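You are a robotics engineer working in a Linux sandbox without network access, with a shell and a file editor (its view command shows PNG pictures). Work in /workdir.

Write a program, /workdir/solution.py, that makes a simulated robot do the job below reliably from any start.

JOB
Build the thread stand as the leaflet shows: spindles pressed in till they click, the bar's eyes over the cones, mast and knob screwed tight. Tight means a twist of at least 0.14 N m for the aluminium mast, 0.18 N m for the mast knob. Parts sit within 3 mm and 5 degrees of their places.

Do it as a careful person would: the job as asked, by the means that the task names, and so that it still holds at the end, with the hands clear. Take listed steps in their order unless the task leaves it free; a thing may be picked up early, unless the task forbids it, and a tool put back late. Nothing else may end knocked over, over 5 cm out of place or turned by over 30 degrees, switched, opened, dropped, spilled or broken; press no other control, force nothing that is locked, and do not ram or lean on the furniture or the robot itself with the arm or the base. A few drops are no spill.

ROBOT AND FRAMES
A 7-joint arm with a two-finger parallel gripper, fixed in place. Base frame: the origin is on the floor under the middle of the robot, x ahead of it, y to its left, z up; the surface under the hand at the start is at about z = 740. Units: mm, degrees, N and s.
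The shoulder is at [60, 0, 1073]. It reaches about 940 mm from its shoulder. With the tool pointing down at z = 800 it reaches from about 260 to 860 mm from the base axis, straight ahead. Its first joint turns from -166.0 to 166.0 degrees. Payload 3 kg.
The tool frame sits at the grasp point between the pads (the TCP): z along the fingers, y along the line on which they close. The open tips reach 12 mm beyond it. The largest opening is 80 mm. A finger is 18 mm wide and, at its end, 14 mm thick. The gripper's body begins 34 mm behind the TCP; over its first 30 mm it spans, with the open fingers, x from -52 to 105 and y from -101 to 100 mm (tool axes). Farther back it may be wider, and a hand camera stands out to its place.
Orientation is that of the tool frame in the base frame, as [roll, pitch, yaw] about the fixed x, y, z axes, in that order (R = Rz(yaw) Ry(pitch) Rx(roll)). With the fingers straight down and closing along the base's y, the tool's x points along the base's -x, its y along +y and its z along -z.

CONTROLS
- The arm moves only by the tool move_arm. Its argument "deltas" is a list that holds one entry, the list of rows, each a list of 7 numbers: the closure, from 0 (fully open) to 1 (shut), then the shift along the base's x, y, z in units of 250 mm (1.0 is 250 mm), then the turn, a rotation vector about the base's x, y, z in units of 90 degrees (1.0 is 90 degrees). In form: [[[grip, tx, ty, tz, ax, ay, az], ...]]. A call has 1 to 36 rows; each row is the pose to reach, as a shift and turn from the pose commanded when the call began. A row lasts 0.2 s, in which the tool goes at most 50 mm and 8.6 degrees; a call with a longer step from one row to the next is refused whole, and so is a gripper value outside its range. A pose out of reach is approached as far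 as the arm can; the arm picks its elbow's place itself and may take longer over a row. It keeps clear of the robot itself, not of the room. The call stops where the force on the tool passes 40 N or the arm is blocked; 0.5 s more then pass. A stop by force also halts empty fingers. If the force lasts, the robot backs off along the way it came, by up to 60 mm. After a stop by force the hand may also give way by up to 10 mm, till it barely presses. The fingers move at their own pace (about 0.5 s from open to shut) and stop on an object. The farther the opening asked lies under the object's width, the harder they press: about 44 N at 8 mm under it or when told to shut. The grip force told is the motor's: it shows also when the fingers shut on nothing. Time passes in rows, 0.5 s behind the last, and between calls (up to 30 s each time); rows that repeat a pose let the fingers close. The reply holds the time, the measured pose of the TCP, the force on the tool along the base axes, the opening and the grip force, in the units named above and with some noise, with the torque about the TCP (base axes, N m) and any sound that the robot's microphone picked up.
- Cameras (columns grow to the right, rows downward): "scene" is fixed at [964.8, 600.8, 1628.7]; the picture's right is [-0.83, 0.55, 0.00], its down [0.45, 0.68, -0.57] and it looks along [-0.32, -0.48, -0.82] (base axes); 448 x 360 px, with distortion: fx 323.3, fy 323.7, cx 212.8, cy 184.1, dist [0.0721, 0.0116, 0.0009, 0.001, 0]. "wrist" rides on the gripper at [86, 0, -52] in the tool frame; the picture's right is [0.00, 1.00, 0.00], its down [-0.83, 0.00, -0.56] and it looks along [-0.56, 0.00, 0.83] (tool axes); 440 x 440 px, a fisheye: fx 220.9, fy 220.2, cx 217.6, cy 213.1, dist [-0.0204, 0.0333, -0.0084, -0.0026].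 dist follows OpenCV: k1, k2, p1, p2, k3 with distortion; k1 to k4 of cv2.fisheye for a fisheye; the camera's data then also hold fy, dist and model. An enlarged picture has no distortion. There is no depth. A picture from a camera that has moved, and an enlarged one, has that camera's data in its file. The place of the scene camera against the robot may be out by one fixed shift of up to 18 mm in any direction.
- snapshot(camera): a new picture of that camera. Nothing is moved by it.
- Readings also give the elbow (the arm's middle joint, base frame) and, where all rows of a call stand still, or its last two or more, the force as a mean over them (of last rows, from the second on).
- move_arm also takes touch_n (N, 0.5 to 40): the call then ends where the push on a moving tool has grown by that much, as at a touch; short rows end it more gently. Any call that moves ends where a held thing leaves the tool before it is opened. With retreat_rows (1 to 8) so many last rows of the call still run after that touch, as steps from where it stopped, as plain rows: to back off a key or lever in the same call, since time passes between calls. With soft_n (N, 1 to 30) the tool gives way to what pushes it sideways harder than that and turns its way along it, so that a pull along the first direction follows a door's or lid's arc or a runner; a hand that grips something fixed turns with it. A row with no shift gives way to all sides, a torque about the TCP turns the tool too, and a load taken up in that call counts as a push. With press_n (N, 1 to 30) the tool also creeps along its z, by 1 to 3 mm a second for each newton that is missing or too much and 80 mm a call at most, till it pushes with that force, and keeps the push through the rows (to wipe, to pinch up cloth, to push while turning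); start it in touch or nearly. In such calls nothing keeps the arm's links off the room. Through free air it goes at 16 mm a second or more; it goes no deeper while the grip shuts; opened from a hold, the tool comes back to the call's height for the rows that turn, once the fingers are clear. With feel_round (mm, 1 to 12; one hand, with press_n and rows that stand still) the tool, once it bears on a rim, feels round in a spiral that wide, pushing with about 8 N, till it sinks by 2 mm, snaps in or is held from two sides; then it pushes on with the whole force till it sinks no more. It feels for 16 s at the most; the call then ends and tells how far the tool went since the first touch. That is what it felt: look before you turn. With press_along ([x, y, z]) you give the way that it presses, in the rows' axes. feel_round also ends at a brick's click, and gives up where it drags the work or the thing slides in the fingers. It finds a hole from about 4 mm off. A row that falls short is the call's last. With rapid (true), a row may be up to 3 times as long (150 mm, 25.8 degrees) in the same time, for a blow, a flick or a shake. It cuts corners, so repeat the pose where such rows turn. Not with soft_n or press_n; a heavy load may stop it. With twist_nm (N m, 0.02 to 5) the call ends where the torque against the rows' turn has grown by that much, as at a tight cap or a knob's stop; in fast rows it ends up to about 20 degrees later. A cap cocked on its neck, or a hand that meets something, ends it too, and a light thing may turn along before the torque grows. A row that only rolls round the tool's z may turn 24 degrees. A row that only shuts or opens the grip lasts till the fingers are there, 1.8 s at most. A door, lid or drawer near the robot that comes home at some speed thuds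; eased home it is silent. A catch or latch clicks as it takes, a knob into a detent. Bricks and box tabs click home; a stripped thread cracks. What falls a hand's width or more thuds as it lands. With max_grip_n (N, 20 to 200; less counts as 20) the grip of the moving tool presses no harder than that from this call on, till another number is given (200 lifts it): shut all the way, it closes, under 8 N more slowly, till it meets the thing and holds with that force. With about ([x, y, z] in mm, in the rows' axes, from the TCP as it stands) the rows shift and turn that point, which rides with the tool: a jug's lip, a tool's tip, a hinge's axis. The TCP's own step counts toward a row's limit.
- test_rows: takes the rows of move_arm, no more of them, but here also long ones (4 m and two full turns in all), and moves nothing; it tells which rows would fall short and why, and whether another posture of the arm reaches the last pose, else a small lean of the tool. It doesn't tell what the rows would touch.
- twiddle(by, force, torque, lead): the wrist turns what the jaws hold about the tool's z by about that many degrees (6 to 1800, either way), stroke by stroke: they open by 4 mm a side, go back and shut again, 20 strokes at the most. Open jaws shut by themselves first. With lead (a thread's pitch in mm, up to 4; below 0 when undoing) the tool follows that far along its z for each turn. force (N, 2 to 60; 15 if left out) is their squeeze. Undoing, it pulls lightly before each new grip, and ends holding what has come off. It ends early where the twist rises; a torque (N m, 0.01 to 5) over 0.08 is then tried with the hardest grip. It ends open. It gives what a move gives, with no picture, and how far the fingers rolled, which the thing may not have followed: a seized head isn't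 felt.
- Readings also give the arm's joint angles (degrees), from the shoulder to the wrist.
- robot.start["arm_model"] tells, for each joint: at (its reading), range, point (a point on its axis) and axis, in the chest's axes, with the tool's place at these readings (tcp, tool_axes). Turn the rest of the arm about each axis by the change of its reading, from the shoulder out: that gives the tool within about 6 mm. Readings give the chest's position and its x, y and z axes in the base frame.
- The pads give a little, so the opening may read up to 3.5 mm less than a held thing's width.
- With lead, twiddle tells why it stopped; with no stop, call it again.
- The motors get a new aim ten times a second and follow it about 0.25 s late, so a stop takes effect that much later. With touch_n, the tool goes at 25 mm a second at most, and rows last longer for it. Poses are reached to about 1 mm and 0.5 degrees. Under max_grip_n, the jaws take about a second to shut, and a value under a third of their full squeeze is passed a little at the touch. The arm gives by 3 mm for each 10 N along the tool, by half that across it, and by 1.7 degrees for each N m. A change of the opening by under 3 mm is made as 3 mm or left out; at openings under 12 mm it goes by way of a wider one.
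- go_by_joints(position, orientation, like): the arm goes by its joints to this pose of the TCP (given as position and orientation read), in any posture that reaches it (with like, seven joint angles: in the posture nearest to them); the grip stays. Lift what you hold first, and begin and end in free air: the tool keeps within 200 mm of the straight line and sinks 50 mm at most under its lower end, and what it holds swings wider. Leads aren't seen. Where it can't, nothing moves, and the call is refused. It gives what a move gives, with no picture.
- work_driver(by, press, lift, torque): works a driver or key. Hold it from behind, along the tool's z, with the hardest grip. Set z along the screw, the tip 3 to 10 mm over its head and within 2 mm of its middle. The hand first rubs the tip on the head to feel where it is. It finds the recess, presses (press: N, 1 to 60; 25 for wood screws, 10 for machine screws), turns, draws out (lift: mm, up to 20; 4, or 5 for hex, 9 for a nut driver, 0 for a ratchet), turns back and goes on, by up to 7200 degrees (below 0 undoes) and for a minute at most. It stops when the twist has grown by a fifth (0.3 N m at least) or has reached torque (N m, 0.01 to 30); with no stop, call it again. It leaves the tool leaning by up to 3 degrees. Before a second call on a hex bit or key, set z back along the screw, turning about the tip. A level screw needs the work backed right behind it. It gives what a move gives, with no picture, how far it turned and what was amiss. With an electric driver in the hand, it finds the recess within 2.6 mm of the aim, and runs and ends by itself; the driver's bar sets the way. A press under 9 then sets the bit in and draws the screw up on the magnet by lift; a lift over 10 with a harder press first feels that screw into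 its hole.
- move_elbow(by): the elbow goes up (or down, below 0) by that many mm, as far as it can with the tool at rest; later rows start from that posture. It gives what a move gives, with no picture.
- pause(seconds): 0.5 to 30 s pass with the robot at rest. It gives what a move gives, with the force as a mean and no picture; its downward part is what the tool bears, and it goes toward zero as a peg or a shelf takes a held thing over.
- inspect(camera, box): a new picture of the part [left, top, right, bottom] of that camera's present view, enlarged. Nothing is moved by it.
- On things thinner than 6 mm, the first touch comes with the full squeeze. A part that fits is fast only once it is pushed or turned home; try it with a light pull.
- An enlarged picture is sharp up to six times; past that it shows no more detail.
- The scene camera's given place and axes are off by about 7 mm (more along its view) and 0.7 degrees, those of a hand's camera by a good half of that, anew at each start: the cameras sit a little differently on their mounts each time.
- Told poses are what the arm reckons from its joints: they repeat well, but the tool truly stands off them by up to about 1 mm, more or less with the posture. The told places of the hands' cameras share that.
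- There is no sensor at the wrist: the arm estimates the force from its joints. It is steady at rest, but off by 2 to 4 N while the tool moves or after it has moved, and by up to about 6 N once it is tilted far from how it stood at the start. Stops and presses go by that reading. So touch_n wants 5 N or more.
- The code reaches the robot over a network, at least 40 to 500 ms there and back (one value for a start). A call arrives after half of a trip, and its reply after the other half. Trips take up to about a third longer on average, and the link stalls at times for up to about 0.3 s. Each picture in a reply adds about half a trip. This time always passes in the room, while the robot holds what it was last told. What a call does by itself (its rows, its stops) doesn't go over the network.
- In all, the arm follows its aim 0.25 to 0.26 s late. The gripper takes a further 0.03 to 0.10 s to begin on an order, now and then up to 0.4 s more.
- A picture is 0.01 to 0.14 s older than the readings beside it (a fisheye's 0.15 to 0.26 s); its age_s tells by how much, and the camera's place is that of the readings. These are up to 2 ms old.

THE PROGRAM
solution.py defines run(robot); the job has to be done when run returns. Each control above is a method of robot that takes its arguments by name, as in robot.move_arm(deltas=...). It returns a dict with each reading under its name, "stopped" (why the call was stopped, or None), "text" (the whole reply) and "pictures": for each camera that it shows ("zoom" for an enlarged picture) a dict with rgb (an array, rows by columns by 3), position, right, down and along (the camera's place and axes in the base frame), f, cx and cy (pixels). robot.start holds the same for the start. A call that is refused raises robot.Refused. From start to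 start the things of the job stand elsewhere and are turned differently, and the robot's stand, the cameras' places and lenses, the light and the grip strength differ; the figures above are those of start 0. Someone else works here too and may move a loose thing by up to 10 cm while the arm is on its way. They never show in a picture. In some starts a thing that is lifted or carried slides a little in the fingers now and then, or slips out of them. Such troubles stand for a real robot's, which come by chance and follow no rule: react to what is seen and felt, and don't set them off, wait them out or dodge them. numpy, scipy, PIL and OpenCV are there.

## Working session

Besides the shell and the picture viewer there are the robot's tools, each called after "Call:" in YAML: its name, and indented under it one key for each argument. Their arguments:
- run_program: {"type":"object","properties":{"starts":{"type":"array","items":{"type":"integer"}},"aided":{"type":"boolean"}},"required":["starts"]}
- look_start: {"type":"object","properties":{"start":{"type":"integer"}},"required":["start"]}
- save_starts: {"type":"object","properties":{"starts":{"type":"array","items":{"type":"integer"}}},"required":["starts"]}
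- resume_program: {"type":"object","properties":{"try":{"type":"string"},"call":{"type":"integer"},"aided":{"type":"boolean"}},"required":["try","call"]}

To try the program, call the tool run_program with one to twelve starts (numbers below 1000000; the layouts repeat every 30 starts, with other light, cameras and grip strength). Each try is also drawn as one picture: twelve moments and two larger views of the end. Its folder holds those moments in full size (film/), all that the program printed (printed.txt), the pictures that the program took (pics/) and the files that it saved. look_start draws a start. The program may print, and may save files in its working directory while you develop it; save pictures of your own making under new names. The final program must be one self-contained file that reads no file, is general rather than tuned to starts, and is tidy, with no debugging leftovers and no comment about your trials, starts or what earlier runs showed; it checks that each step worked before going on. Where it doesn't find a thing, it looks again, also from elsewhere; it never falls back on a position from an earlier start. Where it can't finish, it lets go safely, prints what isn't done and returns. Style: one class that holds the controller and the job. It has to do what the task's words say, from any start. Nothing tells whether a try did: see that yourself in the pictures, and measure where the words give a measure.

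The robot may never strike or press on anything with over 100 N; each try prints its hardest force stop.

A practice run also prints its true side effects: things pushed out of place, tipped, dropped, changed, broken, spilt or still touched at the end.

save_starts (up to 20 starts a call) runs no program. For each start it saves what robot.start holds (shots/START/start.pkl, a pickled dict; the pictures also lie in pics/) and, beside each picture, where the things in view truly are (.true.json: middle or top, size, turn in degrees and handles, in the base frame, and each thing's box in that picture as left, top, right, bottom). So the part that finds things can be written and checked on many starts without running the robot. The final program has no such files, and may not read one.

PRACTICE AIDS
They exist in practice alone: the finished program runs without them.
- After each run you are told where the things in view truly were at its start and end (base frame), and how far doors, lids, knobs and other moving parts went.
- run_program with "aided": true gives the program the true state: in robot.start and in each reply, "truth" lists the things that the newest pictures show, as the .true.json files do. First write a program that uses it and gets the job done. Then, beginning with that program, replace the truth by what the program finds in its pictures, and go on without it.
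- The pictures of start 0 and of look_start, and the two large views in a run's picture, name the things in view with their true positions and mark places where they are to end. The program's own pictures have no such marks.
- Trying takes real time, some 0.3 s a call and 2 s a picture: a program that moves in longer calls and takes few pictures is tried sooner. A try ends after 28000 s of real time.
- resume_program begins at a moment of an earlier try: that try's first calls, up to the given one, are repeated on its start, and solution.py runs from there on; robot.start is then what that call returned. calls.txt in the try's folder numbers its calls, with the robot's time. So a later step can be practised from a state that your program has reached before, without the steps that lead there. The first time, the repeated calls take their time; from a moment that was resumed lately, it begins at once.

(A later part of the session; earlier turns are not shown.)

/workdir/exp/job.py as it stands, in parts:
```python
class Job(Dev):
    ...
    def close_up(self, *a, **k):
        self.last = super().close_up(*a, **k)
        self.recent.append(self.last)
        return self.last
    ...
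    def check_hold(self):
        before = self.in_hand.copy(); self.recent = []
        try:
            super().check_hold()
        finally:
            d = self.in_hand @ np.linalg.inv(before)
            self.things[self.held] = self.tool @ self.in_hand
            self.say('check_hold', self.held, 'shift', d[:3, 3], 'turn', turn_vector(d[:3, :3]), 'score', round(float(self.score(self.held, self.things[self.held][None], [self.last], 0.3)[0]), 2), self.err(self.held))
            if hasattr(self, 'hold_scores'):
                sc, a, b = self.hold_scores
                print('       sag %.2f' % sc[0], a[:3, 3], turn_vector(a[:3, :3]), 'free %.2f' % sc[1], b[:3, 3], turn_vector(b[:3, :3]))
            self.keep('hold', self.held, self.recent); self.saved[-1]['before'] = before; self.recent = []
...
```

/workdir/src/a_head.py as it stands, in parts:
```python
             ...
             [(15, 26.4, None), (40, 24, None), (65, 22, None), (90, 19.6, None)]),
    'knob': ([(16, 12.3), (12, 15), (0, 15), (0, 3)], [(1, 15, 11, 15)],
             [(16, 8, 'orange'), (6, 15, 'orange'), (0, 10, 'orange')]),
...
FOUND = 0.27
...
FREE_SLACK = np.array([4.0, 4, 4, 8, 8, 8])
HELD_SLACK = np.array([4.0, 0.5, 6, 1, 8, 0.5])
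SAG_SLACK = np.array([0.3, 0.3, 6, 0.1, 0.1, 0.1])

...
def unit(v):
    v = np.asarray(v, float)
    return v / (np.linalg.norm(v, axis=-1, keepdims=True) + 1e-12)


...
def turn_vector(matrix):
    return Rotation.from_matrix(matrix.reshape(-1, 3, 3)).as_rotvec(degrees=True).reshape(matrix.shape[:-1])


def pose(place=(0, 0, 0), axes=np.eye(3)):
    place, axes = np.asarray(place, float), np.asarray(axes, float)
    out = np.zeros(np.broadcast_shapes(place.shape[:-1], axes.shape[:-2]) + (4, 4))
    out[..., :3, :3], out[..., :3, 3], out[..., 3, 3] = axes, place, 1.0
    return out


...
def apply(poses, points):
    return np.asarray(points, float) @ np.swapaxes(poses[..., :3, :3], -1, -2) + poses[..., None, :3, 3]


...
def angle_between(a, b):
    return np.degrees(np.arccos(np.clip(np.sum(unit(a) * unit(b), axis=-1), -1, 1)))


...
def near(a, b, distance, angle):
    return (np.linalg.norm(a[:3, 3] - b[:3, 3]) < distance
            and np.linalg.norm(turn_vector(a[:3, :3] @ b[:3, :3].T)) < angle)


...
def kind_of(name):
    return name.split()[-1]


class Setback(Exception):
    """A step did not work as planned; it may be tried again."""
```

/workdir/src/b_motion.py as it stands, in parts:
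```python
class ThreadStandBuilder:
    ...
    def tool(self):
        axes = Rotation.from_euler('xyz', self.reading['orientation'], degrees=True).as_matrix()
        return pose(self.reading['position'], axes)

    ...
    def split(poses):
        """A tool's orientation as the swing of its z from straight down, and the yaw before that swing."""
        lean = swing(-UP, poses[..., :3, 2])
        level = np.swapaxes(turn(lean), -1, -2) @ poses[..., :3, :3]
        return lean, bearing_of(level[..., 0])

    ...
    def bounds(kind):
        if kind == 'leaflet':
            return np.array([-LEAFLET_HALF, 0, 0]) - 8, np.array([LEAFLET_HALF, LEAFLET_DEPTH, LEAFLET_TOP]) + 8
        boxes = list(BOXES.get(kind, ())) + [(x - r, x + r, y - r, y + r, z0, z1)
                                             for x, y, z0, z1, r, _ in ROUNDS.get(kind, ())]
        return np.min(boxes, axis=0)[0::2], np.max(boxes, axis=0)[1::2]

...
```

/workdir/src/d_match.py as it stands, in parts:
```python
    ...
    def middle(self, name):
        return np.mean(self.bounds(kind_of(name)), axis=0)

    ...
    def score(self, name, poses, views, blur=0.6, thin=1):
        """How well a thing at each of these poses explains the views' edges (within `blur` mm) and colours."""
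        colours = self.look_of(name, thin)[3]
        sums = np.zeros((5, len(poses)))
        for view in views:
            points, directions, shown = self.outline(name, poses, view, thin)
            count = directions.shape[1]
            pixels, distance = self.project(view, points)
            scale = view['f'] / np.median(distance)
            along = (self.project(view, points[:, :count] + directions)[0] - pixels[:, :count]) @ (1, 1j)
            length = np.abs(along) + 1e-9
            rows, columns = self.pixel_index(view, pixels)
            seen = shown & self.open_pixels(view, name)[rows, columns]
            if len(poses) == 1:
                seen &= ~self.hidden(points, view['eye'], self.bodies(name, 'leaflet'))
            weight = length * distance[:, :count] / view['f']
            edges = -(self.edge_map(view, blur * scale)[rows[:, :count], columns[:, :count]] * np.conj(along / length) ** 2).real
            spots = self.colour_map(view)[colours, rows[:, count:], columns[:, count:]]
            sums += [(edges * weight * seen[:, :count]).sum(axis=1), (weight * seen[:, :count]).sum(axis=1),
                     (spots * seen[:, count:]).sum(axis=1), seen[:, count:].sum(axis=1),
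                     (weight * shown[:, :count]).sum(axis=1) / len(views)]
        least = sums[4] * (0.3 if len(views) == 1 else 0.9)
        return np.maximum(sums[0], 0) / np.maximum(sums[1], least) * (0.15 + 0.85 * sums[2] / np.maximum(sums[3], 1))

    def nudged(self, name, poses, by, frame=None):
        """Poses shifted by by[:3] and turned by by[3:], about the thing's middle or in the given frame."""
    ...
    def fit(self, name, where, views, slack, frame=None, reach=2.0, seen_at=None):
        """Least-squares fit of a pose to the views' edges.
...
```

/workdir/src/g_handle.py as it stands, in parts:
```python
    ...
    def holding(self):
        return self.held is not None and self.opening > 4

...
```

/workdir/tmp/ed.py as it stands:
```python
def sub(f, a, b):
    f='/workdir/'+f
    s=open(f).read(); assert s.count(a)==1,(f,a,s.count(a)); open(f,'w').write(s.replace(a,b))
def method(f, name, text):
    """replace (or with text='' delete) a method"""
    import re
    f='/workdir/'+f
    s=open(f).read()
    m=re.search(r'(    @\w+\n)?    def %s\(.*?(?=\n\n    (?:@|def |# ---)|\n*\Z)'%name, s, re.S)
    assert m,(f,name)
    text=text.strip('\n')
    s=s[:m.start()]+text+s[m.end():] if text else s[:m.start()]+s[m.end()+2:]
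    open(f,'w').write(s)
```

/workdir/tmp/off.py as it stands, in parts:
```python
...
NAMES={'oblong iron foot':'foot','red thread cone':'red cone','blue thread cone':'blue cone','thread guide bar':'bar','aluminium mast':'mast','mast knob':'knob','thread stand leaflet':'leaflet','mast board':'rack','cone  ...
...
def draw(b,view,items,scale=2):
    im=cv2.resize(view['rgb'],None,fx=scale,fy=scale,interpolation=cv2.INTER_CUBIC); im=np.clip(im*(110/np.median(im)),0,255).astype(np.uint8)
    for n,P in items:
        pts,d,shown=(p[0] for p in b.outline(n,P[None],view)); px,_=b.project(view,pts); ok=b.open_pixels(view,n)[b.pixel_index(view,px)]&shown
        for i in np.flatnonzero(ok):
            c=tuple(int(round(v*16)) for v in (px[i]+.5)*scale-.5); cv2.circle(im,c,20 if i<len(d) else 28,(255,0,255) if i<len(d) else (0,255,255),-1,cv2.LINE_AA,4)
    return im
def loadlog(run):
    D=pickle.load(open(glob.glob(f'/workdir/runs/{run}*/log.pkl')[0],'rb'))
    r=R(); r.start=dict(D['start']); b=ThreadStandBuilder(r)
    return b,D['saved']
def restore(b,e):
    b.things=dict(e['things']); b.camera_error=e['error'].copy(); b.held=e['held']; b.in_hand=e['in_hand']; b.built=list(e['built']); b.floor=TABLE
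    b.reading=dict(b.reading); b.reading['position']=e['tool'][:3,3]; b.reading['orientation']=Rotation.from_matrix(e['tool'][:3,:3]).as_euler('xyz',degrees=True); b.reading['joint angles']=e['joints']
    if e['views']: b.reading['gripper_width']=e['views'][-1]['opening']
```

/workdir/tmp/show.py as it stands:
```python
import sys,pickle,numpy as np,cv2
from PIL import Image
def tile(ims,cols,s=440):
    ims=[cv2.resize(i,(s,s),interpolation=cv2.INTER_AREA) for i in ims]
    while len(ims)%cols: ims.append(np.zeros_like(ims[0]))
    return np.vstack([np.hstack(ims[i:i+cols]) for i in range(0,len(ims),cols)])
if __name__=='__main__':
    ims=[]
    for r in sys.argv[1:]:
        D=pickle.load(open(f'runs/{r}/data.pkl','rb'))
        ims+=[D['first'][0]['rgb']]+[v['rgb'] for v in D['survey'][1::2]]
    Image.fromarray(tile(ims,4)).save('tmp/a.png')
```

```bash
cd /workdir; cat > tmp/sum.sh <<'EOF'
#!/bin/bash
# summary of a run's log
for d in "$@"; do echo "== $d"; grep -E "Setback|MOUNT|check_hold|take |put_down|off_seat|False|Not done|is built|END|calibrated|Error" $d/printed.txt | sed -e 's/np.float64//g; s/array//g; s/  */ /g; s/ cpu / c/' | cut -c1-${W:-170}; done
EOF
chmod +x tmp/sum.sh; tmp/sum.sh runs/014_start7; for s in 7 8; do grep -oE " w[0-9.]+ g[0-9.]+" runs/014_start$s/printed.txt | awk '{g=substr($2,2)+0; if (g>1) printf "%s/%d ", substr($1,2), g; else if (last>1) printf "\n"; last=g}'; done
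```

```text
== runs/014_start7
[59s c15] calibrated [-5.78 -0.19 1.69 -0.53 0.05 -0.1 ] at [542.19 425.98 757.5 ] tilt 0.0 yaw -125.2 err [ 0.19 -0.02 0.5 ] true yaw -125.0
[59s c20] MOUNT first spindle
[75s c22] take first spindle point [ 0. -0. 85.] tilt 0.0 tool [441.02 540.01 833. ] lean (([ 0., 0., -0.]), (-93.31329624283183))
[98s c23] check_hold first spindle shift [-0.03 -0.03 17.73] turn [ 0. -0. -0.] score 0.48 at [575.36 473.51 829.93] tilt 0.1 yaw -100.3 err [ 0.36 0.51 -0.07] true yaw 1
[104s c24] check_hold first spindle shift [0. 0. 0.] turn [ 0. 0. -0.] score 0.35 at [575.54 472.8 847.13] tilt 0.1 yaw -90.4 err [ 0.54 -0.2 0.13] true yaw 165.0
[120s c24] MOUNT second spindle
[128s c26] take second spindle point [ 0. -0. 85.] tilt 0.0 tool [385.95 563.56 832.95] lean (([ 0., 0., -0.]), (-158.1807513476821))
[150s c27] check_hold second spindle shift [-0.02 0.02 -6.11] turn [-0. 0. -0.] score 0.54 at [509.4 377.63 852.91] tilt 0.3 yaw -170.5 err [ 0.4 -1.37 4.91] true yaw 145
[155s c28] check_hold second spindle shift [ 0.01 -0.01 5.65] turn [-0. -0. 0.] score 0.4 at [509.27 378.43 841.67] tilt 0.1 yaw -165.6 err [ 0.27 -0.57 0.67] true yaw 15
[159s c29] check_hold second spindle shift [0. 0. 0.] turn [ 0. -0. 0.] score 0.69 at [509.17 377.88 847.07] tilt 0.1 yaw -160.0 err [ 0.17 -1.12 0.07] true yaw 155.0
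[192s c29] MOUNT mast
[201s c31] take mast point [ 0. -0. 168.] tilt 0.0 tool [319.29 591.94 916.37] lean (([-0., 0., 0.]), (-38.155765125936995))
[222s c32] check_hold mast shift [0. 0. 0.] turn [0. 0. 0.] score 0.34 at [541.65 425.66 895.89] tilt 0.2 yaw -65.1 err [ 0.65 0.66 -0.11] true yaw 130.0
[362s c33] off_seat mast ((0.4808265703944678), (0.00011459347208369784))
[362s c33] MOUNT first holder
[373s c35] take first holder point [ 0. -0. 28.] tilt 0.0 tool [718.48 89.87 767.47] lean (([ 0., 0., -0.]), (-140.30124267869363))
[401s c39] check_hold first holder shift [0. 0. 0.] turn [0. 0. 0.] score 0.08 at [575.31 472.93 901.73] tilt 0.1 yaw -95.0 err [ 0.31 -0.07 -0.27] true yaw 27.0
[427s c40] off_seat first holder ((0.58461857115875), (0.00011459665254114654))
[427s c40] MOUNT second holder
[438s c42] take second holder point [ 0. -0. 28.] tilt 0.0 tool [802.2 158.77 775.36] lean (([-0., 0., 0.]), (-84.79744625075622))
[465s c44] check_hold second holder shift [0. 0. 0.] turn [0. 0. 0.] score 0.07 at [508.91 378.02 902.34] tilt 0.2 yaw 25.1 err [-0.09 -0.98 -0.66] true yaw -34.0
[490s c45] off_seat second holder ((0.6014074059228075), (0.00011459665254114654))
[490s c45] MOUNT red cone
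[500s c47] take red cone point [ 0. -0. 86.] tilt 0.0 tool [602.19 242.58 825.38] lean (([ 0., 0., -0.]), (-60.06239218194006))
[524s c49] check_hold red cone shift [0. 0. 0.] turn [0. 0. 0.] score 0.65 at [575.08 473.63 938.67] tilt 0.2 yaw -90.0 err [ 0.08 0.63 -0.33] true yaw -72.0
[553s c50] off_seat red cone ((1.0905837832362857), (0.00011459665254114654))
[553s c50] MOUNT blue cone
[563s c52] take blue cone point [ 0. -0. 86.] tilt 0.0 tool [693.53 205.71 833.42] lean (([ 0., 0., -0.]), (-120.0069687760375))
[590s c54] check_hold blue cone shift [0. 0. 0.] turn [0. 0. 0.] score 0.37 at [508.28 377.96 938.25] tilt 0.1 yaw 24.8 err [ 0.28 -1.04 -0.75] true yaw 145.0
[617s c56] off_seat blue cone ((0.27286418431466225), (0.00011459665254114654))
[617s c56] MOUNT bar
[628s c57] take bar point [ 0. -0. 13.5] tilt 0.0 tool [435.32 639.7 769.42] lean (([-0., 0., 0.]), (156.79236374419628))
[650s c59] check_hold bar shift [0.01 0. 2.52] turn [-0. -0. 0.] score 0.36 at [542.15 425.8 980.65] tilt 0.2 yaw -125.4 err [ 0.15 -1.2 -0.35] true yaw -125.0
[655s c60] check_hold bar shift [0. 0. 0.] turn [ 0. 0. -0.] score 0.29 at [539.75 428.6 982.95] tilt 0.2 yaw -123.0 err [ 0.75 -0.4 -0.05] true yaw -123.0
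[676s c61] off_seat bar ((0.5459265509705338), (0.08463935177105952))
[676s c61] MOUNT knob
[687s c62] take knob point [ 0. -0. 15.] tilt 0.0 tool [263.62 587.87 758.65] lean (([-11.38, -21.36, 0. ]), (-27.544000046562573))
[715s c64] check_hold knob shift [-1.93 -0.51 1.07] turn [ 0.12 -0.53 -0.01] score 0.54 at [542.92 427.82 985.68] tilt 0.7 yaw -95.5 err [ 0.92 1.82 -1.32] true yaw 21.0
[903s c65] off_seat knob ((0.7481903993436613), (0.00011459665254114654))
The thread stand is built.
[913s c66] END
11.9/36 11.0/35 11.0/35 11.0/36 11.0/36 11.0/35 11.0/35 11.0/36 11.3/35 
11.6/35 11.6/35 11.6/35 11.6/35 11.6/35 11.6/36 11.6/36 11.6/35 11.6/36 11.6/36 
23.2/36 23.2/35 23.2/36 23.2/35 23.2/35 
31.3/36 31.3/35 31.3/36 31.3/36 31.3/35 31.3/36 31.3/36 31.3/35 
31.3/35 31.3/35 31.3/36 31.3/35 31.3/36 31.3/35 31.3/36 31.3/35 
39.7/35 39.7/36 39.7/35 39.7/36 39.7/36 39.7/36 39.7/35 39.7/36 
40.6/36 40.6/36 40.6/36 40.6/36 40.6/36 40.6/35 40.6/35 40.6/36 
19.4/35 19.4/35 19.4/35 19.4/35 19.4/36 19.4/36 19.4/35 
29.0/36 29.0/36 29.0/35 29.0/36 29.0/36 29.0/35 29.0/36 
12.2/22 12.2/23 12.2/22 12.2/23 12.2/22 12.2/22 12.2/23 12.2/23 
11.8/23 11.8/22 11.8/23 11.8/22 11.8/22 11.8/23 11.8/22 
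23.9/22 23.9/22 23.9/23 23.9/23 23.9/22 23.9/22 23.9/23 
30.8/22 30.8/23 30.8/23 30.8/22 30.8/22 30.8/22 30.8/23 30.8/23 30.8/23 30.8/22 30.8/23 30.8/22 
31.5/23 31.5/22 31.5/23 31.5/22 31.5/23 31.5/22 31.5/23 
40.7/22 40.7/23 40.7/23 40.7/23 40.7/23 40.7/23 40.7/22 40.7/23 
40.3/23 40.3/22 40.3/22 40.3/23 40.3/22 40.3/23 40.3/22 40.3/22 
19.8/23 19.8/23 19.8/23 19.8/23 19.8/22 19.8/22 
28.9/23 28.9/22 0.0/17 
28.9/23 28.9/22 28.9/23 28.9/23 28.9/22 28.5/23 
```

```bash
cd /workdir && awk '/MOUNT knob/{p=1} /lower knob/{exit} p' runs/014_start8/printed.txt | grep -v inspect | cut -c1-200 | sed 's/  */ /g'; tmp/sum.sh runs/014_start8 | grep -E "hold|Setb"; grep -A1 "check_hold second spindle" runs/014_start7/printed.txt | grep sag
cat > tmp/v5.py <<'EOF'
from off import *
b,S=loadlog(sys.argv[1])
ims=[]
for e in S:
    if e['what']=='hold' and (len(sys.argv)<3 or kind_of(e['name']) in sys.argv[2:]):
        restore(b,e)
        for v in e['views']: ims.append(draw(b,v,[(e['name'],e['things'][e['name']])],2))
Image.fromarray(tile(ims[:12],4,480)).save('tmp/a.png')
EOF
python3 tmp/v5.py 014_start7 spindle knob
```

```text
[653s cpu 62] MOUNT knob
 #240 move_arm p[611.7, 385.3, 888.2] d[-0.1 -0.4 0.3] F[0.5, -1.1, -0.4] T[0.06, 0.17, 0.06] w32.7 g0.1
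[658s cpu 62] refine knob True [0.84] at [639.84 357.23 754.12] tilt 0.0 yaw 2.2 err [ 0.84 -1.77 -1.88] true yaw 89.0
 #242 move_arm p[612.0, 329.9, 885.5] d[-0.5 -0. 0.4] F[0.8, 0.8, -0.9] T[-0.12, 0.04, -0.11] w32.7 g0.0
[663s cpu 63] refine knob True [0.8, 0.74] at [638.38 358.82 756.93] tilt 0.0 yaw 2.2 err [-0.62 -0.18 0.93] true yaw 89.0
[663s cpu 63] take knob point [ 0. -0. 15.] tilt 0.0 tool [638.38 358.82 763.93] lean (array([ 0., 0., -0.]), np.float64(-142.80521505748507))
 #244 move_arm p[612.0, 329.9, 885.5] d[-0.4 -0. 0.3] F[0.8, 0.74, -0.79] T[-0.11, 0.03, -0.11] w42.6 g0.0
 #245 move_arm p[638.5, 359.2, 813.4] d[ 0.1 0.4 -0.5] F[-1.5, -1.7, -0.1] T[0.09, -0.21, 0.04] w42.6 g0.1
 #246 move_elbow {'by': 150} p[638.6, 359.2, 813.5] d[ 0.2 0.3 -0.3] F[-1.1, -1.7, 0.2] T[0.11, -0.13, 0.07] w42.6 g0.2 out of reach, approached as far as the arm can: row 1
[669s cpu 64] refine knob True [0.77, 0.77, 0.79] at [638.39 358.62 756.28] tilt 0.0 yaw 2.4 err [-0.61 -0.38 0.28] true yaw 89.0
 #248 move_arm p[638.6, 359.1, 804.1] d[0.2 0.5 0.8] F[-0.1, -0.1, -1.3] T[0.1, -0.04, 0.09] w42.6 g0.0
 #249 move_arm {'touch_n': 10} p[637.9, 358.7, 762.8] d[-0.5 0.1 -0.5] F[0.3, -1.0, -0.3] T[0.11, -0.02, -0.06] w42.6 g0.0
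 #250 move_arm p[637.9, 358.7, 762.9] d[-0.4 0.1 -0.3] F[0.3, -1.05, -0.27] T[0.12, -0.02, -0.07] w28.9 g23.4
 #251 move_arm {'touch_n': 12} p[638.7, 358.6, 813.2] d[ 0.4 -0. 0. ] F[-0.1, 0.5, -0.1] T[-0.05, -0.07, 0.1] w28.9 g22.8
 #252 move_arm p[719.6, 277.6, 876.7] d[0. 0. 0.] F[0.2, 1.1, 1.1] T[0.01, 0.09, 0.0] w0.0 g17.8 heard: thud stopped in row 8: the held thing left the tool; the commanded pose is now the measured on
Setback: stopped on the way: stopped in row 8: the held thing left the tool; the commanded pose is now the measured one.
 #253 move_arm p[719.8, 277.4, 876.5] d[ 0.2 -0.2 -0.2] F[0.17, 1.08, 0.72] T[0.0, 0.12, 0.02] w9.9 g0.0
[684s cpu 64] MOUNT knob
 #254 move_arm p[627.9, 221.1, 1011.4] d[ 0.2 -0.5 -0.1] F[1.0, -0.3, 0.8] T[0.15, 0.25, -0.02] w9.9 g0.0
 #255 move_arm p[568.0, 185.2, 1098.3] d[-0.3 -0.2 -0.5] F[0.7, 2.1, 0.4] T[-0.06, -0.04, -0.21] w9.9 g0.0
 #257 move_arm p[595.5, -51.5, 1098.7] d[-0.1 -0.1 -0.1] F[1.1, 1.8, 0.6] T[-0.17, 0.15, -0.19] w9.9 g0.0
 #259 move_arm p[528.1, -280.0, 1098.6] d[-0. 0. -0.2] F[-1.1, 2.2, 0.8] T[-0.2, 0.02, -0.2] w9.9 g0.2
[699s cpu 68] survey foot at [695.64 -59.24 757.5 ] tilt 0.0 yaw -1.7 err [-0.36 0.76 0.5 ] true yaw -1.0
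[699s cpu 68] survey leaflet [499.84 -64.86 740. ]
[699s cpu 68] survey rack at [592.89 281.91 754. ] tilt 0.0 yaw 89.3
[699s cpu 68] survey first spindle at [637.67 -57.56 808.5 ] tilt 0.0 yaw -1.7 err [-0.33 0.44 -0.5 ] true yaw 62.0
[699s cpu 68] survey second spindle at [753.62 -60.92 808.5 ] tilt 0.0 yaw -1.7 err [-0.38 0.08 -0.5 ] true yaw 66.0
[699s cpu 68] survey mast at [695.64 -59.24 858. ] tilt 0.0 yaw -1.7 err [-0.36 0.76 -0. ] true yaw 48.0
[699s cpu 68] survey bar at [695.64 -59.24 941. ] tilt 0.0 yaw -1.7 err [-0.36 0.76 -0. ] true yaw -2.0
[699s cpu 68] survey tray at [ 663.75 -248.45 744. ] tilt 0.0 yaw 85.0 err [-0.25 -0.45 0. ] true yaw 85.0
[699s cpu 68] survey first holder at [637.67 -57.56 786. ] tilt 0.0 yaw -1.7 err [-0.33 0.44 0. ] true yaw 105.0
[699s cpu 68] survey second holder at [753.62 -60.92 786. ] tilt 0.0 yaw -1.7 err [-0.38 0.08 0. ] true yaw 59.0
[699s cpu 68] survey red cone at [637.67 -57.56 825.5 ] tilt 0.0 yaw -1.7 err [-0.33 1.44 0.5 ] true yaw -62.0
[699s cpu 68] survey blue cone at [753.62 -60.92 825.5 ] tilt 0.0 yaw -1.7 err [0.62 0.08 0.5 ] true yaw -57.0
[699s cpu 68] survey knob at [715.77 317.79 746.13] tilt 14.4 yaw -0.4 err [ 0.77 1.79 -1.87] true yaw 69.0
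 #261 move_arm p[680.4, 144.7, 946.7] d[0.3 0.4 0.3] F[-0.6, 0.9, 1.1] T[-0.09, -0.1, 0.0] w9.9 g0.0
 #262 move_arm p[749.3, 337.3, 877.0] d[ 0.1 0.2 -0.1] F[-0.1, -0.9, 1.9] T[0.07, 0.06, -0.05] w9.9 g0.0
[709s cpu 69] refine knob True [0.84] at [713.46 315.11 746.33] tilt 0.0 yaw 0.3 err [-1.54 -0.89 -1.67] true yaw 69.0
 #264 move_arm p[741.0, 287.9, 877.4] d[0.2 0.1 0.1] F[-1.4, -0.7, -1.0] T[0.01, -0.14, 0.07] w9.9 g0.1
[714s cpu 69] refine knob True [0.83, 0.78] at [714.63 315.83 748.58] tilt 0.0 yaw 0.1 err [-0.37 -0.17 0.58] true yaw 69.0
[714s cpu 70] take knob point [ 0. -0. 15.] tilt 0.0 tool [714.63 315.83 755.58] lean (array([-0., -0., 0.]), np.float64(-39.881261010771624))
 #266 move_arm p[741.0, 287.7, 877.3] d[ 0.2 -0.1 -0. ] F[-1.23, 0.1, -0.75] T[-0.1, -0.1, 0.06] w42.9 g0.2
 #267 move_arm p[714.7, 316.0, 805.0] d[ 0.1 0.2 -0.6] F[-0.6, 0.9, -0.6] T[0.05, -0.09, 0.05] w42.9 g0.1
 #268 move_elbow {'by': 150} p[714.9, 315.8, 805.3] d[ 0.3 -0.1 -0.1] F[1.4, -0.2, -0.7] T[0.06, 0.08, 0.04] w42.9 g0.0 out of reach, approached as far as the arm can: row 1
[720s cpu 70] refine knob True [0.83, 0.77, 0.74] at [714.64 315.88 748.62] tilt 0.0 yaw 0.1 err [-0.36 -0.12 0.62] true yaw 69.0
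 #270 move_arm p[714.4, 316.0, 795.2] d[-0.2 0.1 -0.4] F[-0.5, -1.2, -0.3] T[0.1, -0.13, 0.03] w42.9 g0.1
 #271 move_arm {'touch_n': 10} p[714.3, 316.4, 755.6] d[-0.3 0.5 -0. ] F[1.1, -1.2, -0.1] T[0.13, 0.08, 0.04] w42.9 g0.0
 #272 move_arm p[714.3, 316.4, 755.8] d[-0.3 0.4 0.2] F[1.08, -1.14, -0.02] T[0.13, 0.08, 0.02] w28.9 g23.1
 #273 move_arm {'touch_n': 12} p[714.3, 315.7, 805.9] d[-0.3 -0.3 0.3] F[1.2, 1.1, -0.2] T[-0.15, 0.06, -0.03] w28.9 g22.8
 #274 move_arm p[771.6, 87.7, 937.5] d[ 0.3 0.8 -0.1] F[-1.1, 1.2, -0.3] T[-0.01, -0.12, -0.04] w28.9 g23.5
 #275 move_arm p[695.6, -58.5, 994.4] d[0.1 0.2 0.2] F[-0.8, 1.1, 0.2] T[-0.05, -0.07, -0.04] w28.9 g23.3
[737s cpu 71] refine foot True [0.74] at [696. -60.17 757.5 ] tilt 0.0 yaw -1.4 err [-0. -0.17 0.5 ] true yaw -1.0
[737s cpu 71] check_hold knob shift [-0. -0. 1.39] turn [ 0. -0. 0.] score 0.25 at [695.74 -59.09 985.83] tilt 0.1 yaw -76.6 err [-0.26 -0.09 -0.17] true yaw 32.0
 sag 0.48 [-1.1 -0.02 1.39] [0.04 0.05 0. ] free 0.55 [-1.87 0.26 2.08] [ 0.84 1.32 -0.06]
[120s c29] check_hold first spindle shift [0. 0. 0.] turn [0. 0. 0.] score 0.67 at [637.96 -58.5 847.5 ] tilt 0.2 yaw -1.2 err [-0.04 -0.5 -0.5 ] true yaw 59.0
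[170s c32] check_hold second spindle shift [0. 0. 0.] turn [0. 0. 0.] score 0.65 at [754.03 -61.12 847.46] tilt 0.1 yaw -66.7 err [ 0.03 -0.12 -0.54] true yaw 65.0
[219s c35] check_hold mast shift [0. 0. 0.] turn [0. 0. 0.] score 0.53 at [695.62 -60.28 895.99] tilt 0.1 yaw -156.5 err [-0.38 -0.28 -0.01] true yaw 48.0
[344s c36] MOUNT first holder
[354s c37] take first holder point [ 0. -0. 28.] tilt 0.0 tool [ 683.99 -367.13 772.69] lean (([11.86, -1.11, 0. ]), (110.45568430592417))
[385s c40] check_hold first holder shift [0. 0. 0.] turn [0. 0. 0.] score 0.23 at [638.06 -59.1 902.09] tilt 0.2 yaw -31.6 err [ 0.06 -0.1 0.09] true yaw 105.0
[415s c41] off_seat first holder ((0.5823151319962324), (0.00011459665254114654))
[415s c41] MOUNT second holder
[428s c43] take second holder point [ 0. -0. 28.] tilt 0.0 tool [ 703.3 -167.48 775.58] lean (([ 0., -0., 0.]), (-145.038468888221))
[451s c46] check_hold second holder shift [0. 0. 0.] turn [0. 0. 0.] score 0.15 at [754.69 -60.92 902.04] tilt 0.1 yaw -151.1 err [0.69 0.08 0.04] true yaw 56.0
[476s c48] off_seat second holder ((1.028511710367625), (0.00011459665254114654))
[510s c51] check_hold red cone shift [0. 0. 0.] turn [0. 0. 0.] score 0.47 at [637.56 -58.44 938.39] tilt 0.2 yaw -36.7 err [ 0.56 -0.44 -0.61] true yaw -63.0
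[569s c56] check_hold blue cone shift [0. 0. 0.] turn [0. 0. 0.] score 0.41 at [754.53 -61.92 938. ] tilt 0.1 yaw 143.5 err [ 0.53 0.08 -0. ] true yaw -57.0
[632s c60] check_hold bar shift [0. 0. 0.] turn [0. 0. 0.] score 0.29 at [695.45 -59.4 983.07] tilt 0.1 yaw 178.7 err [0.45 0.6 0.07] true yaw -2.0
Setback: stopped on the way: stopped in row 8: the held thing left the tool; the commanded pose is now the measured one.
[737s c71] check_hold knob shift [-0. -0. 1.39] turn [ 0. -0. 0.] score 0.25 at [695.74 -59.09 985.83] tilt 0.1 yaw -76.6 err [-0.26 -0.09 -0.17] true yaw 32.0
       sag 0.34 [ 0.37 -0.21 -6.11] [-0.1  -0.02 -0.  ] free 0.28 [-7.44 -0.15 -0.94] [ 0.28 13.65 -0.01]
       sag 0.36 [ 0.2  -0.63  5.65] [0.09 0.1  0.  ] free 0.24 [-7.73 -0.59  3.05] [ 0.58 16.88  0.12]
       sag 0.43 [-0.07 -0.23  0.23] [-0.22  0.04  0.  ] free 0.34 [-10.51   0.13  -0.46] [ 0.4  17.23 -0.22]
```

View /workdir/tmp/a.png

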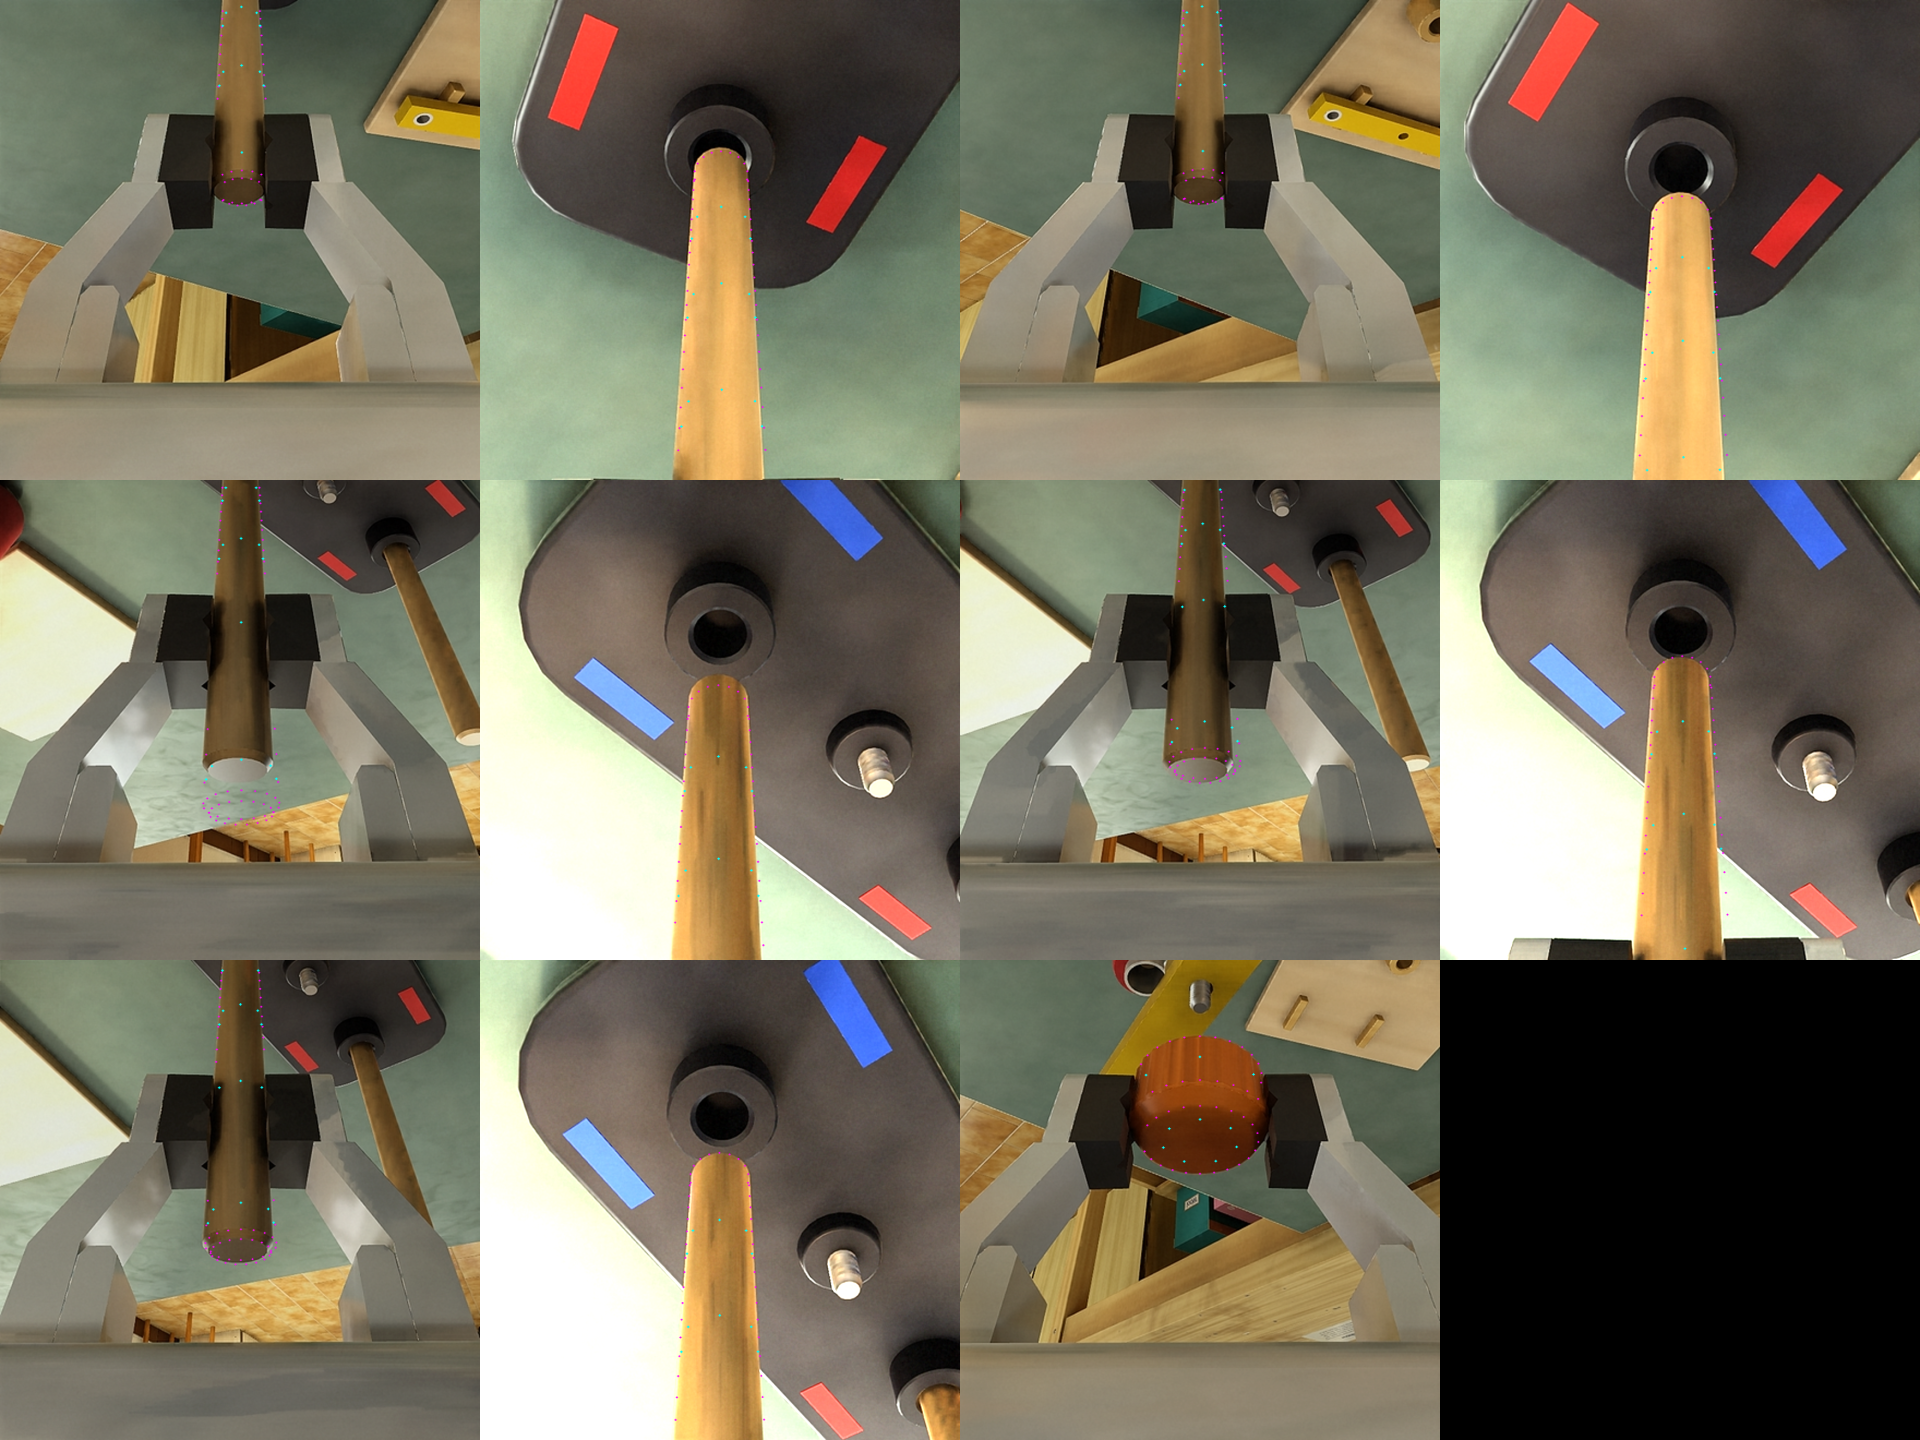

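```bash
cd /workdir && python3 - <<'EOF'
import sys; sys.path.insert(0,'/workdir/tmp')
from ed import *
G='src/g_handle.py'; A='src/a_head.py'; D='src/d_match.py'
method(G,'check_hold','''
    def held_pose(self, name, expected, views):
        """Where a held part shows, and its score. It may have slid along the pads or turned between them."""
        pads = self.tool @ pose((0, 0, 3))
        falls = unit(pads[2, :3] * (-1, 0, -1))
        grid = np.array(list(itertools.product(np.arange(-8, 26, 1.0), (0, -2, 2, -4, 4, -7, 7), np.r_[0, SWINGS, -SWINGS])))
        by = np.zeros((len(grid), 6))
        by[:, :3], by[:, 4] = grid[:, :1] * falls + grid[:, 1:2] * np.cross(falls, (0, 1, 0)), grid[:, 2]
        poses = self.nudged(name, expected, by, pads)
        doubt = np.log1p(np.abs(grid)) @ (0.005, 0.03, 0.02)
        merit = self.score(name, poses, views, 0.9, thin=2) - doubt
        results = []
        for best in {np.argmax(merit - (doubt > limit)) for limit in (0, 0.017, 0.05, 0.08, 1)}:
            where = self.fit(name, poses[best], views, HELD_SLACK, pads, 1.5)
            results.append((where, self.score(name, where[None], views, 0.3)[0] - doubt[best]))
        return max(results, key=lambda result: result[1])

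    def check_hold(self):
        """Looks at the held part, and takes note if it has shifted in the fingers."""
        name, expected = self.held, self.tool @ self.in_hand
        if not self.holding():
            raise Setback(f'the {name} has slipped out')
        views = [self.close_up(self.tool[:3, 3], 80)]
        if np.ptp(self.bounds(kind_of(name)), axis=0).max() > 60:
            views.append(self.close_up(apply(expected, [(0, 0, 10)])[0], 220 if name == 'bar' else 90))
        where, score = self.held_pose(name, expected, views)
        self.hold_scores = score, np.linalg.inv(self.tool) @ where @ np.linalg.inv(self.in_hand)
        if score < 0.6 * FOUND:
            raise Setback(f'the {name} does not show in the hand')
        if not near(where, expected, 1.3, 2):
            self.in_hand = np.linalg.inv(self.tool) @ where
''')
sub(A,"HELD_SLACK = np.array([4.0, 0.5, 6, 1, 8, 0.5])\nSAG_SLACK = np.array([0.3, 0.3, 6, 0.1, 0.1, 0.1])","HELD_SLACK = np.array([0.15, 0.4, 0.5, 0.1, 0.4, 0.1])\nSWINGS = np.array([1, 2, 3, 4.5, 6, 8, 10, 12.5, 15, 18, 21, 25, 30, 35, 40, 46, 52, 60])")
sub(D,"        return np.maximum(sums[0], 0) / np.maximum(sums[1], least) * (0.15 + 0.85 * sums[2] / np.maximum(sums[3], 1))","        off_colour = (1 - sums[2] / np.maximum(sums[3], 1)) * (0.3 if name == self.held else 0.85)\n        return np.maximum(sums[0], 0) / np.maximum(sums[1], least) * (1 - off_colour)")
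sub(A,"([(16, 12.3), (12, 15), (0, 15), (0, 3)], [(1, 15, 11, 15)],","([(16, 12.1), (12, 14.7), (0, 14.7), (0, 3)], [(1, 14.9, 11, 14.9)],")
sub('exp/job.py',"""                sc, a, b = self.hold_scores
                print('       sag %.2f' % sc[0], a[:3, 3], turn_vector(a[:3, :3]), 'free %.2f' % sc[1], b[:3, 3], turn_vector(b[:3, :3]))""","""                sc, a = self.hold_scores
                print('       seen %.2f' % sc, a[:3, 3], turn_vector(a[:3, :3]))""")
EOF
./build.sh exp/job.py; cat > tmp/h1.py <<'EOF'
from off import *
rng=np.random.default_rng(0)
def truth_of(e,c):
    k=kind_of(e['name']); cs=[t for t in e['truth'] if kind_of(NAMES.get(t['name'],'?'))==k]
    return np.array(min(cs,key=lambda t:np.linalg.norm(c-t['centre']))['centre'])
for run in sys.argv[2:]:
    b,S=loadlog(run)
    for e in S:
        if e['what']!='hold' or not e['views']: continue
        n=e['name']
        if sys.argv[1]!='all' and kind_of(n) not in sys.argv[1].split(','): continue
        restore(b,e); before=e.get('before',e['in_hand']); T=b.tool
        t0=time.time(); w,sc=b.held_pose(n,T@before,e['views']); dt=time.time()-t0
        d=np.linalg.inv(T)@w@np.linalg.inv(before); c=apply(w,[b.middle(n)])[0]
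        out=f"{run} {n:14s} {sc:.2f} shift{d[:3,3]} turn{turn_vector(d[:3,:3])} err{(c-truth_of(e,c))@T[:3,:3]} {dt:.1f}s |"
        for by in ((0,0,3.3,0,0,0),(0,0,12.4,0,0,0),(0,0,4.5,0,7,0),(2.5,0,2,0,-16,0)):
            pads=T@pose((0,0,3)); pr=b.nudged(n,w,-np.array(by,float),pads)
            w2,_=b.held_pose(n,pr,e['views']); out+=f" {np.linalg.norm((w2-w)[:3,3]):.1f}/{angle_between(w2[:3,2],w[:3,2]):.1f}"
        print(out,flush=True)
EOF
python3 tmp/h1.py all 013 014_start7 014_start8
```

```text
013 first spindle  0.58 shift[-0.   -0.23  0.38] turn[0.02 0.08 0.  ] err[ 0.81 -0.29  0.63] 0.4s | 0.0/0.0 0.0/0.0 0.3/0.5 0.9/1.0
013 second spindle 0.59 shift[ 0.07 -0.22  0.17] turn[-0.    0.45  0.  ] err[-0.14 -0.22  0.33] 0.3s | 0.2/0.1 0.2/0.1 11.8/5.5 9.9/5.7
013 mast           0.36 shift[ 0.    0.01 -0.21] turn[-0.01  0.35 -0.  ] err[-0.11  0.61 -0.01] 0.4s | 0.2/0.0 0.2/0.0 0.5/0.0 0.7/0.8
013 first holder   0.45 shift[ 0.11 -0.39 -0.68] turn[0.01 0.22 0.  ] err[-0.55 -0.07  0.58] 0.4s | 0.1/0.1 0.2/0.1 0.2/0.8 0.5/0.7
013 second holder  0.43 shift[0.27 0.19 0.57] turn[-0.03  0.24 -0.  ] err[0.09 0.07 0.26] 0.4s | 0.4/0.2 0.4/0.2 0.3/0.9 0.6/0.7
013 red cone       0.46 shift[-0.05 -0.24  0.11] turn[-0.04 -0.21 -0.  ] err[-0.58 -0.08  0.22] 0.5s | 0.6/0.4 0.6/0.5 1.0/0.4 1.0/1.0
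013 blue cone      0.48 shift[-0.05  0.02  0.07] turn[-0.    0.09  0.  ] err[0.57 0.17 0.37] 0.5s | 0.0/0.0 0.1/0.1 0.4/0.1 0.9/0.8
013 bar            0.55 shift[ 0.31 -0.54 -0.31] turn[-0.01 -0.1   0.05] err[-0.5  -0.69  0.31] 0.3s | 0.6/0.2 0.9/0.4 2.2/1.0 0.2/0.2
013 knob           0.53 shift[ 0.12 -0.01 -0.  ] turn[ 0.01 -0.41  0.01] err[-1.51  0.03  0.92] 0.3s | 0.1/0.1 0.1/0.1 0.7/0.9 2.6/1.0
014_start7 first spindle  0.56 shift[ 0.14 -0.42 17.85] turn[-0.14  0.47  0.  ] err[-0.13 -0.58  0.18] 0.6s | 0.1/0.1 0.1/0.1 0.3/0.3 4.1/3.5
014_start7 first spindle  0.57 shift[ 0.03 -0.65 -0.19] turn[-0.13  0.54 -0.  ] err[ 0.69 -1.09 -0.32] 0.4s | 0.1/0.1 0.1/0.1 0.2/0.1 1.0/0.9
014_start7 second spindle 0.50 shift[-0.07 -0.34 -0.51] turn[-0.2  -0.42  0.  ] err[-0.48 -1.65  0.69] 0.6s | 0.1/0.1 0.1/0.1 6.2/2.7 16.5/16.2
014_start7 second spindle 0.47 shift[-0.01 -0.84  5.65] turn[-0.19 -0.16 -0.  ] err[-0.21 -1.35 -0.67] 0.5s | 0.1/0.1 0.1/0.1 0.3/0.2 14.0/15.8
014_start7 second spindle 0.50 shift[-0.02 -0.22  0.17] turn[-0.22 -0.08 -0.  ] err[ 0.16 -1.21  0.1 ] 0.5s | 0.1/0.1 0.1/0.1 3.9/1.7 17.2/16.3
014_start7 mast           0.44 shift[ 0.1  -0.52 -0.45] turn[-0.34  0.39 -0.  ] err[ 0.26 -0.97 -0.34] 0.8s | 0.2/0.0 0.2/0.0 0.1/0.1 13.7/5.5
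014_start7 first holder   0.38 shift[-0.01 -0.89 -0.5 ] turn[-0.05  0.16 -0.  ] err[ 0.07 -1.2  -0.23] 0.4s | 0.0/0.1 0.0/0.1 0.5/0.3 1.8/0.7
014_start7 second holder  0.36 shift[-0.04 -0.65 -0.45] turn[-0.03  0.38 -0.  ] err[-0.46  0.2   0.22] 0.4s | 0.0/0.1 0.0/0.1 0.5/0.3 1.8/0.6
014_start7 red cone       0.42 shift[ 0.05 -0.66 -0.42] turn[-0.04 -0.01  0.  ] err[-0.59 -0.72 -0.09] 0.9s | 0.3/0.3 0.2/0.2 0.2/0.2 0.6/1.4
014_start7 blue cone      0.37 shift[ 0.19 -0.52 -1.05] turn[-0.01 -0.29 -0.  ] err[-0.16  0.55 -0.3 ] 0.8s | 0.4/0.2 0.5/0.3 0.7/0.7 1.0/1.0
014_start7 bar            0.53 shift[-0.06 -0.67  2.46] turn[-0.   -0.15 -0.14] err[ 0.8  -1.49  0.29] 0.5s | 0.1/0.0 0.0/0.0 0.7/0.2 0.1/0.1
014_start7 bar            0.54 shift[-0.09 -1.02 -0.06] turn[ 0.   -0.13 -0.13] err[-0.19 -1.87 -0.  ] 0.5s | 0.1/0.0 0.0/0.0 0.6/0.2 0.1/0.1
014_start7 knob           0.50 shift[-0.06 -0.43 -0.11] turn[ 0.   -0.03  0.  ] err[ 0.04 -0.64  0.15] 0.3s | 0.1/0.0 0.1/0.0 0.8/0.7 2.0/0.6
014_start8 first spindle  0.57 shift[-0.   -0.16  0.06] turn[0.   0.15 0.  ] err[0.05 0.34 0.56] 0.5s | 0.0/0.0 0.0/0.0 0.3/0.4 0.9/1.0
014_start8 second spindle 0.59 shift[ 0.03  0.07 -0.37] turn[-0.06  0.32  0.  ] err[0.34 0.12 0.17] 0.6s | 0.1/0.0 0.1/0.0 0.2/0.1 0.9/0.9
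014_start8 mast           0.42 shift[-0.04  0.26 -0.69] turn[ 0.11  0.01 -0.  ] err[ 0.43  0.01 -0.67] 0.7s | 0.0/0.0 0.0/0.0 1.9/0.5 0.7/0.7
014_start8 first holder   0.38 shift[ 0.1   0.03 -0.03] turn[-0.05  0.37  0.  ] err[ 0.27  0.09 -0.13] 0.4s | 0.2/0.2 0.2/0.2 0.7/0.4 0.5/0.7
014_start8 second holder  0.37 shift[ 0.09  0.32 -0.35] turn[ 0.05  0.28 -0.  ] err[-0.49  0.05 -0.38] 0.4s | 0.1/0.1 0.2/0.1 0.3/0.7 0.4/0.5
014_start8 red cone       0.40 shift[ 0.05  0.4  -0.33] turn[ 0.03 -0.6   0.  ] err[0.41 0.41 0.29] 0.7s | 0.6/0.1 0.6/0.1 0.3/0.6 0.6/1.1
014_start8 blue cone      0.43 shift[-0.19  0.05 -0.16] turn[-0.15 -0.14 -0.  ] err[-0.64  0.52 -0.16] 0.7s | 0.2/0.1 0.3/0.2 0.3/0.2 1.7/0.3
014_start8 bar            0.45 shift[ 0.03 -0.03 -0.19] turn[ 0.   -0.15  0.15] err[-0.43  0.58 -0.27] 0.5s | 0.1/0.0 0.1/0.0 0.5/0.2 9.4/28.8
014_start8 knob           0.53 shift[-0.13  0.07  0.98] turn[ 0.    0.44 -0.  ] err[-0.04  0.34 -0.24] 0.3s | 0.1/0.5 0.1/0.4 0.6/0.8 2.1/0.6
```

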